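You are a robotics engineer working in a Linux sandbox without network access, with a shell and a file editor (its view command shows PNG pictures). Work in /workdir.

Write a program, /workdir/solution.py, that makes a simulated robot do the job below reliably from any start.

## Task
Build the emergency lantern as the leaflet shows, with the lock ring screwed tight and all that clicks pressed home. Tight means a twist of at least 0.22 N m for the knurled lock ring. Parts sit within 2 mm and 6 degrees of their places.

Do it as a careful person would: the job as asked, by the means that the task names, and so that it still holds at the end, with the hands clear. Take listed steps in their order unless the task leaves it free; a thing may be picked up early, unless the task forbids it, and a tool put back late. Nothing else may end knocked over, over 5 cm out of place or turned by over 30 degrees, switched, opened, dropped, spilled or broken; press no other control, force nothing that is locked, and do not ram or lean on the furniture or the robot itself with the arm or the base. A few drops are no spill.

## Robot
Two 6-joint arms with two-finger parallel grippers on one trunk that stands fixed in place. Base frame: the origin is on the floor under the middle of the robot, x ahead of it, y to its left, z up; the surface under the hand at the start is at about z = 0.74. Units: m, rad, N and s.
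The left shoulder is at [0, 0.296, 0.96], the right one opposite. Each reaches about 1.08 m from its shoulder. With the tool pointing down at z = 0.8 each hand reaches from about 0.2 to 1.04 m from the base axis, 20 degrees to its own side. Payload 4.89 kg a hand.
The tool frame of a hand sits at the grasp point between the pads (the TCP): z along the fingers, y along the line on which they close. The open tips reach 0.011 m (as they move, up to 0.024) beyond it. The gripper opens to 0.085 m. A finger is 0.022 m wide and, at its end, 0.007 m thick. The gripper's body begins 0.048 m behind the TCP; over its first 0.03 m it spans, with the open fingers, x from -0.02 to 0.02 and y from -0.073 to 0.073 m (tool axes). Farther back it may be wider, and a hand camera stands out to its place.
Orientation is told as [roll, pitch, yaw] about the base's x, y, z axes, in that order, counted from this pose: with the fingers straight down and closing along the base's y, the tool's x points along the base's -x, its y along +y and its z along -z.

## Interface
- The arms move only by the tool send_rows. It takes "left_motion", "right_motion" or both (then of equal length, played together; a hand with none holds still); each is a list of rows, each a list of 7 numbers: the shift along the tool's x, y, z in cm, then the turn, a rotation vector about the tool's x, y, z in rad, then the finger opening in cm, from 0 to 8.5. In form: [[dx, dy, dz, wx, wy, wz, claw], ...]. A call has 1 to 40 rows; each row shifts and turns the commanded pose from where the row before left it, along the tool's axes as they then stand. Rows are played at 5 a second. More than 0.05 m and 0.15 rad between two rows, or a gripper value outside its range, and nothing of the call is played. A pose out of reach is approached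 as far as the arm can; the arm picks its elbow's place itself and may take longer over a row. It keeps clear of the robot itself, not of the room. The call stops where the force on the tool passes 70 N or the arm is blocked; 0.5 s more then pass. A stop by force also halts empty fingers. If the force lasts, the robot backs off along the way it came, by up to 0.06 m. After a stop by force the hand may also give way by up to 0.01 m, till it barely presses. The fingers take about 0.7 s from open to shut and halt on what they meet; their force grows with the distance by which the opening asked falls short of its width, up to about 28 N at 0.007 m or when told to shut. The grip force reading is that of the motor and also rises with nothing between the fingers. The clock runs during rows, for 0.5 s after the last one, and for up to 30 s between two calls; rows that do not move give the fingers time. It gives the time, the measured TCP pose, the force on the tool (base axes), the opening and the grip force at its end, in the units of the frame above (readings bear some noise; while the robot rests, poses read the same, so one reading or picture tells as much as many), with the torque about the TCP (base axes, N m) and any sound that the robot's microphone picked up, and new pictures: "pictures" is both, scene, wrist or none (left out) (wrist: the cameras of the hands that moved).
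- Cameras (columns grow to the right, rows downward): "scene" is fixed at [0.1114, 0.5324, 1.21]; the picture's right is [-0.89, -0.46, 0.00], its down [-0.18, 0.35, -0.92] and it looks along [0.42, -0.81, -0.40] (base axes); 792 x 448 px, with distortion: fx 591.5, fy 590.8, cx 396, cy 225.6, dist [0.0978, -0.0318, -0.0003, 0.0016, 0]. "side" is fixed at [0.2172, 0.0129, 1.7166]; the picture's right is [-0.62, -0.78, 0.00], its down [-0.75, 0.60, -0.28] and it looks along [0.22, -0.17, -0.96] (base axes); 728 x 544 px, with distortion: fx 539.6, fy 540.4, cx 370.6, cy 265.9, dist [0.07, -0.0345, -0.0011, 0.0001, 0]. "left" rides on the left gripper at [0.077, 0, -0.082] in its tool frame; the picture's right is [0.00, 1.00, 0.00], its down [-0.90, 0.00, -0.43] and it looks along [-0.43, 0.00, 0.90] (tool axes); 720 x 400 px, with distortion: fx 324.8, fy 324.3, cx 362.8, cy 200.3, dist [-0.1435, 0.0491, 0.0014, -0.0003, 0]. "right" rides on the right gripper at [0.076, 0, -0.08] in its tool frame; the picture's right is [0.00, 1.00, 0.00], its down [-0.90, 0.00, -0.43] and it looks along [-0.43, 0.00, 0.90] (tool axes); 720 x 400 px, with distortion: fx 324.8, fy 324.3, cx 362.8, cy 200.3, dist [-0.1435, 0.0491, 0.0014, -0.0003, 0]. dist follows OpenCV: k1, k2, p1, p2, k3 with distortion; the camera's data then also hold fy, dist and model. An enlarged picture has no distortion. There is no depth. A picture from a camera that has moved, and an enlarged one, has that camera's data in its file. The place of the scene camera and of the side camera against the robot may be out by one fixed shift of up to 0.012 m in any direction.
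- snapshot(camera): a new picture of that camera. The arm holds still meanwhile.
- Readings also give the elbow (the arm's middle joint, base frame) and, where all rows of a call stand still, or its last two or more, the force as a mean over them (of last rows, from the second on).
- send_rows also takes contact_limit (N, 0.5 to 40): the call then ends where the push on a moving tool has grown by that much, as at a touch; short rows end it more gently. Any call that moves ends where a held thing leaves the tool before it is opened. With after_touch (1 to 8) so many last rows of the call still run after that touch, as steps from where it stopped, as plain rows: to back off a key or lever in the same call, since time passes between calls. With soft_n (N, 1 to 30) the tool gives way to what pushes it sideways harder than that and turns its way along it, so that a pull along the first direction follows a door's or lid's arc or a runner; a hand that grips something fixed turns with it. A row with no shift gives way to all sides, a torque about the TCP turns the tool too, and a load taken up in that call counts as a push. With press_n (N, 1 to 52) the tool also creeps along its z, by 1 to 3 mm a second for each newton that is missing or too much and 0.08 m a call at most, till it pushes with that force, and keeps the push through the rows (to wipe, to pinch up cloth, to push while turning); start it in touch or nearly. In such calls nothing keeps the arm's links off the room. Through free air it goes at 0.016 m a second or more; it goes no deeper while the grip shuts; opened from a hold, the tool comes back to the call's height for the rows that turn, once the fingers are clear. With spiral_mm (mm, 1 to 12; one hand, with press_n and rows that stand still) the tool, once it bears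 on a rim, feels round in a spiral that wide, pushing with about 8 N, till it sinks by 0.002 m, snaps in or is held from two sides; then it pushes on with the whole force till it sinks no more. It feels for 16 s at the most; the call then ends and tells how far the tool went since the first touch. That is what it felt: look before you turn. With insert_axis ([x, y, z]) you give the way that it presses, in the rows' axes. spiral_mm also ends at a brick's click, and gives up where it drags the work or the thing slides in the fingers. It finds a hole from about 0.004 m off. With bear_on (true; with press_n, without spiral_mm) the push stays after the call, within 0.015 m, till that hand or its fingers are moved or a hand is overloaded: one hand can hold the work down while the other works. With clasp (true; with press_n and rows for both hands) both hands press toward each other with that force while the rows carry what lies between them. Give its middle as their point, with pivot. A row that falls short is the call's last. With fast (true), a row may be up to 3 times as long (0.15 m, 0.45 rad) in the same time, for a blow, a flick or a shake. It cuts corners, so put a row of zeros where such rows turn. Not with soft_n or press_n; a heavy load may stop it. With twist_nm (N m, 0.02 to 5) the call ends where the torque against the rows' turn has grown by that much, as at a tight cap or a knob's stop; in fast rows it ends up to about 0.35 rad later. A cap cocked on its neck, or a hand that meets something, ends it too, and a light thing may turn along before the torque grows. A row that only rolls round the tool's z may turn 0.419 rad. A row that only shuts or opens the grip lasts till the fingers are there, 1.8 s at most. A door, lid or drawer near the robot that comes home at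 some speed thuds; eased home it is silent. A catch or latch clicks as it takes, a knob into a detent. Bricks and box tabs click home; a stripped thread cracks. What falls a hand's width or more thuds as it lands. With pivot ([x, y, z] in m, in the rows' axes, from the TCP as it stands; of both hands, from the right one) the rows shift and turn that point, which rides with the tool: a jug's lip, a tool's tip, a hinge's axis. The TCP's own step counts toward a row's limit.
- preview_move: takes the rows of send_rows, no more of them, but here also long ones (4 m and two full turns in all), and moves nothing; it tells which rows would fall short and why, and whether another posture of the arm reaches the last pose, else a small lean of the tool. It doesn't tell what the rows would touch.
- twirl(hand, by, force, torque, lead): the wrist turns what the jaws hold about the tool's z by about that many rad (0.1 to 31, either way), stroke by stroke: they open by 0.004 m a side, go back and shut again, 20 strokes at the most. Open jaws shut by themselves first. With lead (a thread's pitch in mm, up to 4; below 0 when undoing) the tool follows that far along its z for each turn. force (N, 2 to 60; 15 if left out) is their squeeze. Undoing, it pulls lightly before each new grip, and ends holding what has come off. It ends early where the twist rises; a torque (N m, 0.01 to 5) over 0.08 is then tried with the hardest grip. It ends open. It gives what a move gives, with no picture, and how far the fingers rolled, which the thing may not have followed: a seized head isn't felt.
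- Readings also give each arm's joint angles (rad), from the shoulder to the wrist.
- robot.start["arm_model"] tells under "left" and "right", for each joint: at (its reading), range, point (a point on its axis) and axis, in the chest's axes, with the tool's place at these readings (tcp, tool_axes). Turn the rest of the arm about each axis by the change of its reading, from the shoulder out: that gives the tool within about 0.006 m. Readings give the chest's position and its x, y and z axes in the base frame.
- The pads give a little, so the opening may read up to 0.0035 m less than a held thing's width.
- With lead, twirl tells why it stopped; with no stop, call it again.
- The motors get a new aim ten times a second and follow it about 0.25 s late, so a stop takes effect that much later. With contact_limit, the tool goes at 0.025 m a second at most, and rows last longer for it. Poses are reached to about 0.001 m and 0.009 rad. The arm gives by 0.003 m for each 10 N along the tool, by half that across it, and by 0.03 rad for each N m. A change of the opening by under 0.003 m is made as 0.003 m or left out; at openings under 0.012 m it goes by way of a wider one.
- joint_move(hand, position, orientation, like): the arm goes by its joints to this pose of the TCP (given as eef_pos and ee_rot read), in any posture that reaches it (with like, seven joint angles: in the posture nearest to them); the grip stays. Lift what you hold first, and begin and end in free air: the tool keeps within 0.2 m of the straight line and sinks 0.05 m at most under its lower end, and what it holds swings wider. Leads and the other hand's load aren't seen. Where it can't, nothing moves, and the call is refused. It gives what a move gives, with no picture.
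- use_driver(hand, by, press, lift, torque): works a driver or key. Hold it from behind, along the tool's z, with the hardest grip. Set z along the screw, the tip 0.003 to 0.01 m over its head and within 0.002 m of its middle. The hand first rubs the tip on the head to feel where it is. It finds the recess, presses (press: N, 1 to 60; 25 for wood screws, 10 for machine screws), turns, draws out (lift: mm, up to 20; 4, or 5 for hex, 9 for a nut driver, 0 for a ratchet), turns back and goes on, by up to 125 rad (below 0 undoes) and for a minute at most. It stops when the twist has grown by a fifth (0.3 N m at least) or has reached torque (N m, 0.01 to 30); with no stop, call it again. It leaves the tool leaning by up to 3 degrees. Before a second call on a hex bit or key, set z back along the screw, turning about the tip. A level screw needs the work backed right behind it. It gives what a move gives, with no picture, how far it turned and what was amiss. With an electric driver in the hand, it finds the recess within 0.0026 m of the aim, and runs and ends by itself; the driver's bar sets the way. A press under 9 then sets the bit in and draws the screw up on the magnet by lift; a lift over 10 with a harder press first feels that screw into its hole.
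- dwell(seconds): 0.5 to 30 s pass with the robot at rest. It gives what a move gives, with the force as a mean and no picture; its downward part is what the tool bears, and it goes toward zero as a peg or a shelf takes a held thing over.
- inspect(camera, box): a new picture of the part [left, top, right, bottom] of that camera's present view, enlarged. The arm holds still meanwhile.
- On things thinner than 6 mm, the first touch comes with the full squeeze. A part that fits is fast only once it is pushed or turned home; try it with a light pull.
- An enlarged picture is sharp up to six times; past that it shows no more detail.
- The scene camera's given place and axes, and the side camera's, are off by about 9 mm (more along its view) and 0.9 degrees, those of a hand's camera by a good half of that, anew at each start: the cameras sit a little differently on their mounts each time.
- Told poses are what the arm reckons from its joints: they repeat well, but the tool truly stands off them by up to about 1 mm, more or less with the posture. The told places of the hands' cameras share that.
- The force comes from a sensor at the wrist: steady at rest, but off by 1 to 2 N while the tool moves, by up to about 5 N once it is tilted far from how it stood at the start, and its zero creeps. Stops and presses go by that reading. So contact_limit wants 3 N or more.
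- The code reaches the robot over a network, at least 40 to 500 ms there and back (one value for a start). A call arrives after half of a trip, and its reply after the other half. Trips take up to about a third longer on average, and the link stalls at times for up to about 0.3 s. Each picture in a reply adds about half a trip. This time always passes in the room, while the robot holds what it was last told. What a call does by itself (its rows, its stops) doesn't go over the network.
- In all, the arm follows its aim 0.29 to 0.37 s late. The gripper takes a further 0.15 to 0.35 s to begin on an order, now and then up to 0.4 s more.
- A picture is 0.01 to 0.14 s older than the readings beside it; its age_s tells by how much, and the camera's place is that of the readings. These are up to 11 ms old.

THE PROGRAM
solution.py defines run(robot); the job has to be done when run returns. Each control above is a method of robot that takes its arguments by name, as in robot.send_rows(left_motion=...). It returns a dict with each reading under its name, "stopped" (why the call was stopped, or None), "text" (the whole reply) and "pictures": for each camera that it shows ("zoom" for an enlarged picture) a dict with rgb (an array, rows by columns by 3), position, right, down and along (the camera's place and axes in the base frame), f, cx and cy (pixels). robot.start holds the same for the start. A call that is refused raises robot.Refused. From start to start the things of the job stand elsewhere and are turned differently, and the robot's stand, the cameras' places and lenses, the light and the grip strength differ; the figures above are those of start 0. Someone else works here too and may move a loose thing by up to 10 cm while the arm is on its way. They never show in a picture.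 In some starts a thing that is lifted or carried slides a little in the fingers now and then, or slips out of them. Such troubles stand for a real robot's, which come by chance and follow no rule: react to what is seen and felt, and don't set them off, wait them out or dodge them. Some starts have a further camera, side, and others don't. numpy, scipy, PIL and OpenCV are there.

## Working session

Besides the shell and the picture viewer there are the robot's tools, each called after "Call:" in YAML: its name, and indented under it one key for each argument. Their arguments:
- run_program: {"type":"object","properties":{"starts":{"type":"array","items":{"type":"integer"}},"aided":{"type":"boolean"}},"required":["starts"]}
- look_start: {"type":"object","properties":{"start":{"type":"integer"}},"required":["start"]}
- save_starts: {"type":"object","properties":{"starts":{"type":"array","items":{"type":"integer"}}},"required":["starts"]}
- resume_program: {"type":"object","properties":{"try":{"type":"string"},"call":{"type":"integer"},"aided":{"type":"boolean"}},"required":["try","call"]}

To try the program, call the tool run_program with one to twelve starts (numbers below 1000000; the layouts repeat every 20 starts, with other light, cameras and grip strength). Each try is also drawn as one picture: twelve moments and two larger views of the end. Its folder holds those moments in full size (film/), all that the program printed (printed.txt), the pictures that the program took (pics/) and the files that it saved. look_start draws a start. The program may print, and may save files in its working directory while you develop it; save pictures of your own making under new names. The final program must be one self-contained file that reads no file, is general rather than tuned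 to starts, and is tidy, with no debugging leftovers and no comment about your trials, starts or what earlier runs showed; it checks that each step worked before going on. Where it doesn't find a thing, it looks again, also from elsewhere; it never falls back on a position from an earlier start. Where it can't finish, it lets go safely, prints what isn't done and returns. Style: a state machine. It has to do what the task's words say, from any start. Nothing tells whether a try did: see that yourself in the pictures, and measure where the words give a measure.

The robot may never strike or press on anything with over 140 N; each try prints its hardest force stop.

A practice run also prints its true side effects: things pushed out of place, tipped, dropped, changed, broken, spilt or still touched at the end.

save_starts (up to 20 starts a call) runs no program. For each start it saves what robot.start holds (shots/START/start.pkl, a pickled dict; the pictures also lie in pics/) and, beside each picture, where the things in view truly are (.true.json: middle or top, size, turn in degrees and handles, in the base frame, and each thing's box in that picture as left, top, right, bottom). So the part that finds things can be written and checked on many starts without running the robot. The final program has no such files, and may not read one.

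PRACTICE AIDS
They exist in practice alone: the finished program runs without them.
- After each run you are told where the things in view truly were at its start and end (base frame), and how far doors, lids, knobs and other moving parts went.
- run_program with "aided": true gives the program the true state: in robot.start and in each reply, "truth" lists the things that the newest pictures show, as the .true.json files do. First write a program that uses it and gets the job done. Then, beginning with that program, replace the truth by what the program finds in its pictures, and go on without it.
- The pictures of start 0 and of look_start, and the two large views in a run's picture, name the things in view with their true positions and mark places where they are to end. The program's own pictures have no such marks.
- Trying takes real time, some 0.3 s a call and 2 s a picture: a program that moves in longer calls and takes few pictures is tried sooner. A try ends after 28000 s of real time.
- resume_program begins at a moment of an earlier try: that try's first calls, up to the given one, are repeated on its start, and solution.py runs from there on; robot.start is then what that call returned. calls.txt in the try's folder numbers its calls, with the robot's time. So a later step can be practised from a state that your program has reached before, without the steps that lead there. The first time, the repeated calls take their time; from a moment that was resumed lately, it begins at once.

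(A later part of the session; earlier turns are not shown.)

```bash
cd /workdir && cat dev/build.sh && wc -l src/*.py
```

```text
#!/bin/bash
# build.sh final | build.sh [STOP=state,part] [RESUME=path] [EXP=file] [KEEP=0] [VERBOSE=1]
cd /workdir
if [ "$1" = final ]; then cat src/*.py | grep -v '^\s*note(' > solution.py; python3 -m py_compile solution.py; exit; fi
STOP=; STATE=; RESUME=; EXP=; KEEP=1; VERBOSE=0; CAP=2700
for a in "$@"; do eval "$a"; done
[ -n "$RESUME" ] && RESUME=$(realpath $RESUME)
{ echo "import os; os.environ.setdefault('OMP_NUM_THREADS','1'); os.environ.setdefault('OPENBLAS_NUM_THREADS','1')"; cat src/*.py; echo; echo "STOP=tuple('$STOP'.split(',')); RESUME='$RESUME'; STATE='$STATE'; KEEP=$KEEP; VERBOSE=$VERBOSE; CAP=$CAP"
echo "STATES='calibrate survey find locate pick make_room cleared set_down found_base insert fasten verify recover find_lantern examine finish'.split()"; cat dev/hooks.py; [ -n "$EXP" ] && cat $EXP; } > solution.py
python3 -m py_compile solution.py
   232 src/a_geometry.py
   135 src/b_shapes.py
   184 src/b_table.py
   565 src/c_vision.py
   174 src/d_arm.py
   275 src/e_bench.py
   457 src/f_workshop.py
   183 src/g_machine.py
  2205 total
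```

```bash
cd /workdir && cat src/g_machine.py
```

```text
# ---------------------------------------------------------------- the job

class Job:
    """The state machine. Each state is a method that returns the next state."""
    PATIENCE = 9  # how often a state may be entered for the sake of one part
    ATTEMPTS = 3  # how often a part in the hand is brought to its place before it is put back and taken anew

    def __init__(self, robot):
        self.shop = Handling(robot)
        self.bench = self.shop.bench
        self.part, self.plan, self.way, self.attempts = None, None, None, 0
        self.visits, self.trouble = Counter(), None

    def run(self, state):
        while state:
            self.visits[state.__name__, self.part] += 1
            if self.visits[state.__name__, self.part] > self.PATIENCE:
                state = self.finish
            try:
                state = state()
            except (Trouble, ValueError, LookupError, cv2.error) as trouble:
                print(f'{state.__name__}: {trouble}')
                self.trouble, state = trouble, self.recover

    def calibrate(self):
        for arm in (self.shop.left, self.shop.right):
            self.shop.calibrate(arm)
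        return self.survey

    def survey(self):
        self.shop.find_boards()
        self.shop.survey()
        return self.choose

    @property
    def due(self):
        return next((part for name, part in PARTS.items() if name not in self.bench.built), None)

    def choose(self):
        self.part = self.due
        if self.part is None:
            return self.finish
        return self.locate if self.part.name in self.bench.poses else self.find

    def find(self):
        if any(self.shop.find(self.part, yaw) for yaw in (0, 0.45, -0.45)):
            return self.locate
        print(f'The {self.part.name} is nowhere to be seen.')
        return self.finish

    def locate(self):
        plan = self.planned()
        self.shop.locate(plan.arm if plan else self.shop.nearest(self.bench.poses[self.part.name][:3, 3]), self.part)
        if self.part.host and self.part is self.due and self.bench.seated(self.part, self.bench.poses[self.part.name]):
            self.bench.built.append(self.part.name)
            return self.fasten
        return self.pick

    def planned(self):
        planner = Planner(self.bench, self.shop.arms, self.part)
        return planner.plan() if self.part is self.due else planner.aside(self.due)

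    def pick(self):
        plan = self.planned()
        if not plan:
            return self.make_room
        note('plan', plan)
        self.plan, self.attempts, self.shop.link.latched = plan, 0, False
        self.way = inverse(self.bench.seat(self.part)) @ plan.place if plan.purpose == 'fit' else None
        self.shop.pick(self.part, plan)
        return self.deliver

    def make_room(self):
        """No grip gets at the part that is due, so a neighbour that is in the way is to be set aside."""
        bench, arms, self.part = self.bench, self.shop.arms, self.due
        distances = {name: norm((T - bench.poses[self.part.name])[:3, 3]) for name, T in bench.poses.items() if name not in bench.built}
        for name in [name for name in sorted(distances, key=distances.get) if 0 < distances[name] < 0.18]:
            if Planner(bench, arms, PARTS[name]).aside(self.part) and Planner(bench, arms, self.part, name).plan():
                self.part = PARTS[name]
                return self.locate
        raise Trouble(f'no grip takes the {self.part.name} to its seat')

    def deliver(self):
        self.attempts += 1
        if self.attempts > self.ATTEMPTS:
            self.plan.place, self.plan.room, self.plan.purpose = self.plan.origin, self.plan.gap, 'shift'
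        return self.insert if self.plan.purpose == 'fit' and self.part.host else self.set_down

    def set_down(self):
        self.shop.set_down(self.plan)
        return {'fit': self.found_base, 'regrip': self.locate, 'shift': self.find, 'clear': self.cleared}[self.plan.purpose]

    def cleared(self):
        self.shop.locate(self.plan.arm, self.part)
        return self.choose

    def found_base(self):
        """The chassis stands where the lantern is to be built."""
        self.shop.locate(self.plan.arm, self.part)
        T = self.bench.poses[self.part.name]
        lean, yaw = lean_and_yaw(T[:3, :3])
        if norm(lean) > 0.05 or apart(T, self.plan.place)[0] > 0.02:
            raise Trouble('the chassis does not stand in its place')
        self.bench.poses[self.part.name] = pose([*T[:2, 3], TABLE], turn(yaw * UP))
        self.bench.built.append(self.part.name)
        return self.choose

    def insert(self):
        self.shop.insert(self.plan, self.way)
        self.bench.built.append(self.part.name)
        return self.fasten

    def fasten(self):
        if self.part.press:
            self.shop.press(self.part)
        elif self.part.name == 'ring':
            self.shop.screw(self.part)
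        return self.verify

    def verify(self):
        self.shop.verify(self.plan.arm, self.part)
        return self.choose

    def recover(self):
        """Gets the hands out of the way, and decides what to look for or to do again."""
        shop, bench, part = self.shop, self.bench, self.part
        if part is None:
            return self.calibrate
        missing = self.trouble.part if isinstance(self.trouble, Missing) else None
        if shop.holder and isinstance(self.trouble, Blocked):
            bench.snags.append(self.plan.place @ self.plan.grip)
            self.attempts = self.ATTEMPTS
        for arm in shop.arms:
            if arm.part and (arm.slipped or arm.part is missing):
                shop.unload(arm)
            if not arm.part and not arm.opening:
                arm.set_opening(arm.width + 5 * MM)
            if not Terrain(bench).passable(arm, arm.tool[None], 10, 0)[0]:
                shop.withdraw(arm)
        return self.find_lantern if missing not in (None, part) or part.name in bench.built else self.resume

    def find_lantern(self):
        self.shop.find_lantern()
        return self.resume

    def resume(self):
        if self.shop.holder:
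            return self.deliver
        if self.part.name not in self.bench.built:
            return self.find
        return self.fasten if self.visits['fasten', self.part] < 2 else self.examine

    def examine(self):
        """A part that has failed its checks twice is taken out again, unless a closer look shows it in its seat."""
        part = self.part
        self.bench.built.remove(part.name)
        self.shop.locate(self.plan.arm, part)
        if not self.bench.seated(part, self.bench.poses[part.name]):
            return self.pick
        print(f'The {part.name} looks seated, but has not passed its checks.')
        self.bench.built.append(part.name)
        return self.choose

    def finish(self):
        """Lets go of whatever is still held, clears the hands away, and tells what is left undone."""
        shop = self.shop
        try:
            if shop.holder:
                self.plan.place, self.plan.room, self.plan.purpose = self.plan.origin, self.plan.gap, 'shift'
                shop.set_down(self.plan)
            for arm in shop.arms if self.bench.boards else ():
                shop.park(arm)
        except Trouble as trouble:
            print(f'finish: {trouble}')
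        undone = [name for name, part in PARTS.items() if name not in self.bench.built or part is self.part]
        print('Not fitted: ' + ', '.join(undone) if undone else 'The lantern is built.')


def run(robot):
    job = Job(robot)
    job.run(job.calibrate)
```

```bash
cd /workdir && cat src/f_workshop.py
```

```text
# ---------------------------------------------------------------- moving and looking

class Workshop:
    """Takes the hands from place to place, looks at things, and keeps the bench up to date."""
    SEEN = 0.4  # the score from which a part counts as found

    def __init__(self, robot):
        self.link, self.bench = Link(robot), Bench()
        self.arms = self.right, self.left = Arm(self.link, 'right'), Arm(self.link, 'left')

    @property
    def holder(self):
        return next((arm for arm in self.arms if arm.part), None)

    def nearest(self, point):
        return min(self.arms, key=lambda arm: norm(arm.base - point))

    def park(self, arm):
        if apart(arm.tool, arm.rest)[0] > 0.02:
            arm.glide(*Terrain(self.bench).route(arm, arm.rest))

    def travel(self, arm, goal):
        self.park(self.left if arm is self.right else self.right)
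        arm.glide(*Terrain(self.bench).route(arm, goal))

    def over(self, arm, tool, way, least):
        """The first pose with room all round on the way out from a pose."""
        tools = np.array([shifted(tool, distance * way) for distance in np.arange(least, 0.17, 0.005)])
        terrain = Terrain(self.bench)
        return tools[np.argmax(terrain.passable(arm, tools, 12, 0) * 2 + terrain.passable(arm, tools, 3, 0))]

    def withdraw(self, arm):
        arm.glide(self.over(arm, arm.tool, UP if arm.part else way_out(arm.tool), 0.02), step=0.015)

    def overview(self, arm, x, y, yaw):
        """A picture from high over the table, for when nothing is known of it yet."""
        arm.glide(raised(arm.tool, max(0, 1.1 - arm.tool[2, 3])), hand_down([x, y, 1.13], yaw * arm.side))
        return arm.picture(box=[0, 0, 720, 400])

    def calibrate(self, arm):
        """Fits the hand's camera to its finger pads, with the table behind them."""
        attempts = []
        for y, yaw in product((-0.33, -0.22, -0.27) if arm is self.right else (0.1, 0.2, 0), (0, 0.6)):
            arm.camera = Camera()
            arm.camera.balance(self.overview(arm, 0.46, y, yaw).rgb)
            boxes = [170, 190, 570, 400], [110, 220, 340, 400], [400, 220, 630, 400]
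            attempts.append((arm.camera.calibrate([arm.picture(box=box) for box in boxes]), arm.camera))
            note('calibrated', arm.name, f'{attempts[-1][0]:.2f}')
            if attempts[-1][0] > 0.72:
                break
        support, arm.camera = max(attempts, key=first)
        if support < 0.5:
            raise Trouble(f'the {arm.name} camera does not show its fingers clearly')

    def find_boards(self):
        views = [arm.picture(box=[0, 0, 720, 400]) for arm in self.arms]
        for x, yaw in ((0.56, 0), (0.4, 0), (0.5, -0.6), (None, None)):
            self.bench.boards = boards_in(views)
            if self.bench.boards:
                self.bench.leaflet = leaflet_in([], self.bench.gap)
                return
            if x:
                views += [self.overview(self.left, x, 0.1, yaw), self.overview(self.right, x, -0.3, yaw)]
        raise Trouble('the parts boards are nowhere to be seen')

    def scan(self, arm, centre, yaws):
        """Pictures of the table round a point, from two or more sides."""
        views, terrain = [], Terrain(self.bench)
        for yaw in yaws:
            ahead = turn(yaw * UP)[:, 0]
            tools = np.array([hand_down(centre - (0.093 + short) * ahead + [0, aside, 0.259], yaw)
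                              for aside in (0, 0.03, 0.06, 0.1) for short in (0, 0.04, 0.08)])
            fine = terrain.passable(arm, tools, 15)
            if fine.any():
                self.travel(arm, tools[np.argmax(fine)])
                views += [arm.picture(centre + distance * ahead + 0.01 * UP, 0.23) for distance in (-0.095, 0.085)]
        return views

    def survey(self):
        """Notes where the parts lie."""
        bench = self.bench
        right, middle, left = bench.boards[0][:3, 3], bench.gap, bench.boards[1][:3, 3]
        views = self.scan(self.right, right, (0, -1.57)) + self.scan(self.right, middle, (-0.6, 1)) + self.scan(self.left, left, (0, 1.57))
        bench.boards = [Search(BOARD, views, []).fitted(T, (8, 4, 2, 1), [0.01, 0.01, 0.5 * MM, 0.001, 0.001, 0.05])[1] for T in bench.boards]
        bench.leaflet = leaflet_in(views, bench.gap)
        note('leaflet', f'{(bench.leaflet[0, 3] - bench.gap[0]) / MM:.0f} {np.degrees(bench.leaflet[1, 0]):.0f}')
        for name in EASIEST_FIRST:
            centre = right if name in LAMP_PARTS else middle if name == 'chassis' else left
            score, T = self.search(PARTS[name], views).within(centre[:2] - [0.19, 0.21], centre[:2] + [0.18, 0.21], PARTS[name].rests)[0]
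            note('survey', name, score, T, [])
            if score > 0.6 * self.SEEN:
                bench.poses[name] = T

    def search(self, part, views, *without):
        return Search(part, views, self.bench.things(part.name, *without))

    def areas(self, part, yaw=0):
        """Yields (views, low corner, high corner): round the place where a part was last seen, then all over the bench."""
        bench = self.bench
        last = bench.poses[part.name][:3, 3] * [1, 1, 0] + TABLE * UP if part.name in bench.poses else bench.gap
        others = [bench.gap + [x, y, 0] for x, y in ((0, 0), (0, -0.22), (0, 0.22), (-0.2, -0.17), (-0.2, 0.17))]
        for centre, reach in ((last, 0.14), *((centre, 0.21) for centre in sorted(others, key=lambda centre: norm(centre - last)))):
            arm = self.holder or self.nearest(centre)
            yield self.scan(arm, centre, np.array([-0.7, 0.2, 1.2]) * arm.side + yaw), centre[:2] - reach, centre[:2] + reach

    def sightings(self, part, views, low, high):
        """The likeliest (score, T) of a loose part in an area: in its seat, lying as usual or any other way, or on the lantern."""
        bench, search = self.bench, self.search(part, views)
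        seated = [search.fitted(bench.seat(part), (4, 2, 1))] if part.host in bench.built else []
        found = [sighting for sighting in seated if sighting[0] > self.SEEN] + [(0, None)]
        tops = [bench.poses[name][2, 3] + height for name, height in (('chassis', 0.016), ('shell', 0.052), ('deck', 0.012)) if name in bench.built]
        tries = [(low, high, part.rests), (low, high, tuple(side for side in SIDES if side not in part.rests))]
        tries += [(*(bench.poses['chassis'][:2, 3] + [[-0.07], [0.07]]), tuple(SIDES), top) for top in tops[-1:]]
        for where in tries:
            if found[0][0] < 1.5 * self.SEEN:
                found = sorted(found + search.within(*where), key=first, reverse=True)
        note('find', part.name, *found[0], views)
        kept, bare = [], Terrain(bench, *bench.poses)
        for score, T in found:
            if score > 0.3 * self.SEEN and bare.room(apply(T, part.middle), 0) > -0.02 \
                    and all(norm(apply(T - other, part.middle)) > 0.6 * part.mesh.radius for _, other in kept):
                kept.append((score, T))
        return kept

    def review(self, views, *without):
        """Notes the loose parts that the views show a little off their places; takes out and returns those that are gone."""
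        poses, gone = self.bench.poses, {}
        for part in [PARTS[name] for name in poses if name not in (*self.bench.built, *without)]:
            search, before = self.search(part, views, *without), poses[part.name]
            if edge_support(part.mesh, before, search.showing(before), search.blockers)[2] > 6 * part.mesh.radius:
                score, T = max(search.fitted(before), search.fitted(before, (6, 4, 2, 1)), key=first)
                if score < 0.6 * self.SEEN:
                    gone[part] = poses.pop(part.name)
                elif score > search.judged(before)[0] + 0.15:
                    poses[part.name] = T
        return gone

    def find(self, part, yaw):
        """Looks for a loose part, and for any others that turn out to have been knocked or moved; returns whether it is found."""
        poses, tried = self.bench.poses, []
        for views, low, high in self.areas(part, yaw):
            gone = self.review(views, part.name)
            poses.pop(part.name, None)
            found = self.sightings(part, views, low, high)
            for other, before in gone.items():
                sightings = self.sightings(other, views, before[:2, 3] - 0.1, before[:2, 3] + 0.1)
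                poses[other.name] = next((T for score, T in sightings if score > 0.75 * self.SEEN), before)
            for T in [T for _, T in found if all(norm(apply(T - other, part.middle)) > 0.01 for other in tried)][:2]:
                poses[part.name] = T
                tried.append(T)
                if self.study(self.nearest(T[:3, 3]), part):
                    return True
                del poses[part.name]
        return False

    def find_lantern(self):
        """Looks for what is built so far, by its outermost large part."""
        bench = self.bench
        part = PARTS['shell' if 'shell' in bench.built else 'chassis']
        before, shape = bench.poses[part.name], CASE if 'deck' in bench.built else part
        for views, low, high in self.areas(part):
            score, T = self.search(shape, views, *bench.built).within(low, high, ('bottom',), before[2, 3])[0]
            note('lantern', part.name, score, T, views)
            if score > 0.5 * self.SEEN:
                yaw = lean_and_yaw(before[:3, :3])[1]
                yaw += wrapped(2 * (lean_and_yaw(T[:3, :3])[1] - yaw)) / 2
                bench.put(part.name, pose([*apply(T, shape.middle)[:2], before[2, 3]], turn(yaw * UP)))
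                return self.refit(part, views)
        raise Trouble('the lantern is nowhere to be seen')

    def viewpoints(self, arm, part, count, face=np.zeros(3)):
        """Poses from which the hand's camera sees a part close up, from sides as different as can be; the first one shows its face."""
        point, radius = apply(self.bench.poses[part.name], part.mesh.middle), part.mesh.radius
        options = list(product(np.arange(12) * np.pi / 6, (0.35, 0), (0, 0.04, 0.09), (0, -0.07, 0.07)))
        tools = np.array([hand_down(point, yaw) @ pose(R=turn([0, -lean, 0])) @ pose([0, aside, -0.055 - radius - back])
                          for yaw, lean, back, aside in options])
        rays = unit((tools @ arm.camera.mount)[:, :3, 3] - point)
        sight = Terrain(self.bench, part.name).room(point + rays[:, None] * np.arange(radius, 0.15, 0.005)[:, None], 2)
        costs = np.array([0.5 * (0.35 - lean) + 4 * back + 2 * abs(aside) for _, lean, back, aside in options]) + (sight.min(1) < 0)
        costs[~Terrain(self.bench).passable(arm, tools, 15)] = np.inf
        chosen = []
        for _ in range(count):
            best = np.argmin(costs + 1.5 * np.max(rays @ rays[chosen].T, axis=1, initial=0) - (not chosen) * rays @ face)
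            if costs[best] < np.inf:
                chosen.append(best)
                costs[best] = np.inf
        rolls = arm.posture(tools)[0][:, 5]
        return tools[sorted(chosen, key=lambda k: -abs(rolls[k] - rolls[chosen].min()))]

    def picture_of(self, arm, part):
        T = arm.carried if part is arm.part else self.bench.poses[part.name]
        return arm.picture(apply(T, part.mesh.middle), 0.025 + 1.7 * part.mesh.radius)

    def study(self, arm, part):
        """Looks at a loose part from three sides and notes how it lies; returns whether it is there."""
        bench, views, before = self.bench, [], self.bench.poses[part.name]
        for tool in self.viewpoints(arm, part, 3):
            self.travel(arm, tool)
            views.append(self.picture_of(arm, part))
        search = self.search(part, views)
        score, T = search.polished(search.fitted(before, (4, 2, 1, 0.6)))
        if score < 1.5 * self.SEEN:
            afresh = search.around(apply(T if score > self.SEEN else before, part.middle))
            afresh = search.polished(afresh) if afresh[0] > 0.5 * score else afresh
            score, T = afresh if afresh[0] > score + 0.05 else (score, T)
        note('locate', part.name, score, T, views)
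        twin = TWINS.get(part.name)
        if score > self.SEEN and twin and twin not in bench.built:
            rival, T_twin = self.search(PARTS[twin], views, part.name).turned_right(T)
            if rival > score + 0.02:
                bench.poses[part.name], bench.poses[twin] = bench.poses.get(twin, T), T_twin
                return False
        if score > self.SEEN:
            bench.poses[part.name] = T
        return score > self.SEEN

    def locate(self, arm, part):
        if not self.study(arm, part):
            raise Missing(part)

    def refit(self, part, views):
        """Notes where a part is now, which may have shifted and turned a little, but has not tipped."""
        search = self.search(part, views)
        score, T = search.fitted(self.bench.poses[part.name], (3, 1.5, 0.8, 0.5), (3 * MM, 3 * MM, 0.7 * MM, 1e-4, 1e-4, 0.04))
        note('refit', part.name, score, T, views, self.bench.poses[part.name])
        note('outline', f'{search.outline(T):.2f}')
        if search.outline(T) < self.SEEN:
            raise Missing(part)
        self.bench.put(part.name, T)

    def confirm(self, arm, part):
        """Makes sure with one more picture that nobody has moved a loose part since it was located."""
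        search, before = self.search(part, [self.picture_of(arm, part)]), self.bench.poses[part.name]
        score, T = search.fitted(before, (2, 1, 0.5), (2 * MM, 2 * MM, 0.01 * MM, 1e-4, 1e-4, 0.01))
        note('refit', part.name, score, T, search.views, before)
        note('outline', f'{search.outline(T):.2f}')
        if search.outline(T) < 0.5 or norm(apply(T, part.middle) - apply(before, part.middle)) > 2.5 * MM:
            raise Missing(part)

    def outlook(self, arm, hover, host):
        """A pose near hover, with the hand turned the same way, from which the fingers hide little of the host."""
        aside = unit(hover[:3, 1] * [1, 1, 0])
        ahead, T = np.cross(UP, aside), self.bench.poses[host.name]
        tools = np.array([shifted(hover, 0.05 * UP + x * ahead + y * aside) for y in (0, -0.06, 0.06) for x in (-0.03, 0.02, -0.07, 0.06)])
        if arm.part.name in TWINS:
            # A panel waits in front of the open shell: if it fell in, the fingers could not get it out.
            tools = tools[(tools - hover)[:, :3, 3] @ T[:3, :3] @ SIDES['front'] > 0.015]
        tools, shown = [*tools[Terrain(self.bench).passable(arm, tools, 12)], hover], []
        for view in map(arm.preview, tools):
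            edges = Edges(view, host.mesh, T, view.hand + self.bench.things(host.name), 150)
            normals = edges.normals[edges.outline]
            shown.append(np.linalg.eigvalsh(normals.T @ normals)[0] * edges.spacing / view.scale(T[:3, 3]))
        note('shown', f'{(np.array(shown) / MM).round().astype(int)}')
        return tools[np.argmax(np.array(shown) >= 0.6 * max(shown))]

    def check_grip(self, arm, closely=False):
        """Looks at how the part sits between the fingers; returns whether it has slid."""
        part = arm.part
        view = self.picture_of(arm, part)
        move = arm.imprint.follow(view, self.bench.things())
        if move is not None:
            arm.grip = arm.grip @ inverse(move)
        if move is not None or closely:
            search, frame, slack = self.search(part, [view]), view.tool @ pose(0.012 * UP), (0.12 * MM, 0.15 * MM, 0.08 * MM, 0.002, 0.003, 0.002)
            fits = [search.judged(fit(part.mesh, shifted(arm.carried, off * MM * view.pose[:3, 1]), [view], frame, slack,
                                      np.array([1, 0.6, 0.4]) * MM, search.blockers)) for off in (0, -1, 1)]
            score, T = max((fits[0][0] + 0.2, fits[0][1]), *fits[1:], key=first)
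            note('grip', part.name, score, T, [view], arm.carried, frame)
            arm.grip = inverse(T) @ view.tool
        note('held', part.name, 0, arm.carried, [] if closely or move is not None else [view])
        return move is not None


class Handling(Workshop):
    """Picks parts up, sets them down and fits them."""
    HOME = 2.3 * MM  # how far over its seat a part may feel to be and still count as home
    TIGHT = 0.3  # the least twist that the ring has to stand, in N m: what is asked, and the thread's friction

    def pick(self, part, plan):
        arm = plan.arm
        arm.opening = min(plan.width + 2 * plan.gap, WIDE_OPEN)
        tool = plan.origin @ plan.grip
        way = way_out(tool)
        self.travel(arm, self.over(arm, tool, way, 0.03))
        self.confirm(arm, part)
        arm.aim(shifted(tool, (norm((arm.tool - tool)[:3, 3]) - 8 * MM) * way))
        self.bench.snags.append(tool)
        arm.feel(tool, 5, 4 * MM)
        note('reach', tool, arm)
        if norm((arm.tool - tool)[:3, 3]) > 3 * MM:
            raise Trouble(f'the fingers met something on the way to the {part.name}')
        off = twist(inverse(tool) @ arm.tool) * [1, 0, 1, 0, 1, 0]
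        arm.set_opening(0)
        note('closed', tool, arm)
        narrowest = part.size.min() if plan.purpose == 'shift' else plan.width
        if not narrowest - 4 * MM < arm.width < plan.width + 1.5 * MM:
            raise Trouble(f'the fingers did not close on the {part.name}')
        arm.part, arm.grip, arm.span = part, plan.grip @ pose(off[:3], turn(off[3:])), arm.width
        del self.bench.poses[part.name], self.bench.snags[-1]
        view = self.picture_of(arm, part)
        note('taken', part.name, 0, arm.carried, [view])
        arm.imprint = Imprint(view, (part.mesh, arm.carried), self.search(part, [view]).blockers(view))
        arm.feel(raised(arm.aimed, 0.015), 15, 3 * MM)
        arm.glide(self.over(arm, arm.tool, UP, 0.02))
        self.check_grip(arm, closely=plan.purpose != 'shift')

    def unload(self, arm):
        """Notes that the hand holds its part no longer."""
        self.bench.poses[arm.part.name], arm.part = arm.carried, None

    def release(self, arm, room):
        self.unload(arm)
        arm.set_opening(arm.width + 2 * room)
        self.withdraw(arm)

    def set_down(self, plan):
        arm = plan.arm
        self.travel(arm, self.over(arm, plan.place @ arm.grip, UP, 0.03))
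        self.check_grip(arm)
        arm.aim(raised(plan.place @ arm.grip, 12 * MM))
        arm.feel(raised(plan.place @ arm.grip, -4 * MM), 3, MM)
        note('down', plan.place @ arm.grip, arm)
        self.release(arm, plan.room)

    def push(self, arm, level, force):
        """Pushes straight down with that force; returns how far above a level the hand comes to rest."""
        arm.feel(raised(arm.aimed, level - arm.aimed[2, 3] - 3 * MM - 0.4 * MM * force), force, 1.5 * MM)
        note('push', raised(arm.aimed, level - arm.aimed[2, 3]), arm, force)
        return arm.tool[2, 3] - level

    def insert(self, plan, way):
        """Puts the part in the hand into its seat, turned that way round."""
        arm, part = plan.arm, plan.arm.part
        host = PARTS[part.host]

        def goal(height=0.):
            return raised(self.bench.seat(part) @ way @ arm.grip, height)

        hover = self.over(arm, goal(), UP, part.entry + 0.02)
        self.travel(arm, self.outlook(arm, hover, host))
        self.refit(host, [self.picture_of(arm, host)])
        self.check_grip(arm)
        self.travel(arm, goal(hover[2, 3] - goal()[2, 3]))
        for _ in range(3):
            arm.aim(goal(part.entry + 4 * MM))
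            if not self.check_grip(arm):
                break
        note('aim', goal(), arm)
        level, captive = goal()[2, 3] + part.loose, np.clip((part.entry - part.loose) / 2, self.HOME, 4 * MM)
        proud = self.push(arm, level, 5)
        if proud > MM:
            proud = self.push(arm, level, 10)
        # A part wedged on the lead-in slips in as the hand gives way sideways; one on the rim has to feel for the hole.
        for limit, rows, means in ((self.HOME, 10, dict(soft_n=1.5)), (captive, 2, dict(spiral_mm=3))):
            if proud > limit and not self.link.latched:
                arm.send([np.zeros(6)] * rows, press_n=11, insert_axis=(-arm.tool[2, :3]).tolist(), **means)
                note('spiral' if rows == 2 else 'soft', goal(), arm, 11)
                proud = self.push(arm, level, 4)
        if proud > captive and not self.link.latched:
            raise Trouble(f'the {part.name} does not go into its seat')
        self.release(arm, plan.room)
        self.bench.poses[part.name] = self.bench.seat(part) @ way

    def handiest(self, options):
        """Of lists of tool poses, one that an arm reaches in full, and that arm."""
        terrain = Terrain(self.bench)
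        found = [(abs(arm.posture(tools)[0][:, 5]).max() + 5 * apart(arm.tool, tools[0])[0], arm, tools)
                 for tools in options for arm in self.arms if terrain.reachable(arm, np.vstack([tools, raised(tools, 0.06)])).all()]
        if not found:
            raise Trouble('no hand gets at the lantern')
        return min(found, key=first)[1:]

    def press(self, part):
        """Presses on a part with the finger tips until it has clicked and sinks no further."""
        height, opening = np.array(part.press) * MM
        seat, terrain = self.bench.seat(part), Terrain(self.bench, part.name)
        fingers, body = hand_points(round(opening / MM), round(opening / MM))
        yaws = np.arange(4) * np.pi / 2 if opening == 0 else (0, np.pi)
        for aside in np.array([0, 3, 6]) * MM * np.sign(part.seat[0, 3]):
            tools = np.array([seat @ hand_down([aside, 0, height + tip_of(opening)], yaw) for yaw in yaws])
            tools = tools[terrain.clears(raised(tools, 2 * MM), fingers, 2, 0) & terrain.clears(tools, body, 3, MM)]
            if len(tools):
                break
        arm, (tool,) = self.handiest(tools[:, None])
        arm.opening = opening
        self.travel(arm, self.over(arm, tool, UP, part.loose + 0.02))
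        for attempt, force in enumerate((22, 22, 26, 28, 34, 36, None)):
            arm.aim(raised(tool, part.loose + 5 * MM))
            proud = self.push(arm, tool[2, 3], 4)
            if not force or not -self.HOME < proud < part.loose + self.HOME + MM or self.link.latched and proud < self.HOME:
                break
            if attempt % 2 and not opening:
                # Giving way sideways lets a part that is wedged on the lead-in of its socket slip to the middle.
                arm.send([np.zeros(6)] * 10, press_n=force, soft_n=1.5)
                note('soft', tool, arm, force)
                arm.glide(raised(arm.tool, 2 * MM), step=0.004)
            else:
                self.push(arm, tool[2, 3], force)
        self.withdraw(arm)
        if abs(proud) > self.HOME or not self.link.latched:
            raise Trouble(f'the {part.name} does not click home')

    def screw(self, ring):
        """Turns the ring down in strokes that miss the fuse holder, bearing on it so that the lantern stays put."""
        seat, width, stroke = self.bench.seat(ring), ring.size[0], 1.4
        sweeps = [np.array([seat @ hand_down((5 * MM + tip_of(width)) * UP, middle + share * stroke) for share in (0.5, 0, -0.5)])
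                  for middle in (0, np.pi)]
        arm, (start, _, _) = self.handiest(sweeps)
        arm.opening = width + 10 * MM
        self.travel(arm, self.over(arm, start, UP, 0.03))
        arm.aim(raised(start, 0.02))
        if arm.feel(start, 5, 4 * MM):
            raise Trouble('the fingers met something on the way to the ring')
        for _ in range(18):
            arm.aim(start)
            zero = arm.reading('moment')[2]
            arm.set_opening(0)
            if abs(arm.width - width) > 3.5 * MM:
                raise Trouble('the fingers did not close on the ring')
            arm.send([np.zeros(6)] * 3, press_n=12)
            arm.send([[0, 0, 0, 0, 0, stroke / 20]] * 20, press_n=12, twist_nm=0.15)
            # A stop by twist turns the hand back a little, so the last degrees go in short steps without one.
            most = 0
            for _ in range(10):
                note('stroke', start, arm, round(arm.reading('moment')[2] - zero, 2))
                now = arm.reading('moment')[2] - zero
                slipping, most = now < most > self.TIGHT, max(most, now)
                if slipping or now > 1.25 * self.TIGHT or apart(arm.tool, start)[1] > stroke - 0.05:
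                    break
                arm.send([[0, 0, 0, 0, 0, 0.02]] * 2 + [np.zeros(6)] * 2, press_n=11)
            arm.set_opening(width + 10 * MM)
            if most > self.TIGHT:
                return self.withdraw(arm)
        raise Trouble('the ring does not get tight')

    def verify(self, arm, part):
        """Looks from two sides at whether a part sits in its seat."""
        host = PARTS[part.host]
        views, wide, arm.opening = [], [], WIDE_OPEN
        face = self.bench.poses[part.name][:3, :3] @ SIDES['front'] * (part.ways == 1 and not part.press)
        for tool in self.viewpoints(arm, part, 2, face):
            self.travel(arm, tool)
            views.append(self.picture_of(arm, part))
            wide.append(self.picture_of(arm, host))
        self.refit(host, wide)
        expected, search = self.bench.poses[part.name], self.search(part, views)
        score, T = search.fitted(expected, (1.5, 1, 0.6), np.repeat([0.6 * MM, 0.01], 3))
        note('seated', part.name, score, T, views, expected)
        note('outline', f'{search.outline(T):.2f}')
        score, T = max((score + 0.15, T), *(search.fitted(raised(expected, rise), (4, 2, 1, 0.5)) for rise in (0, 5 * MM)), key=first)
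        note('free', part.name, score, T, [], expected)
        if search.outline(T) < self.SEEN or not self.bench.seated(part, T):
            raise Trouble(f'the {part.name} does not sit in its seat')
        if not part.loose and not part.same_way(search.turned_right(T, bias=0.15)[1], T, 0.5):
            raise Trouble(f'the {part.name} looks to be the wrong way round')
```

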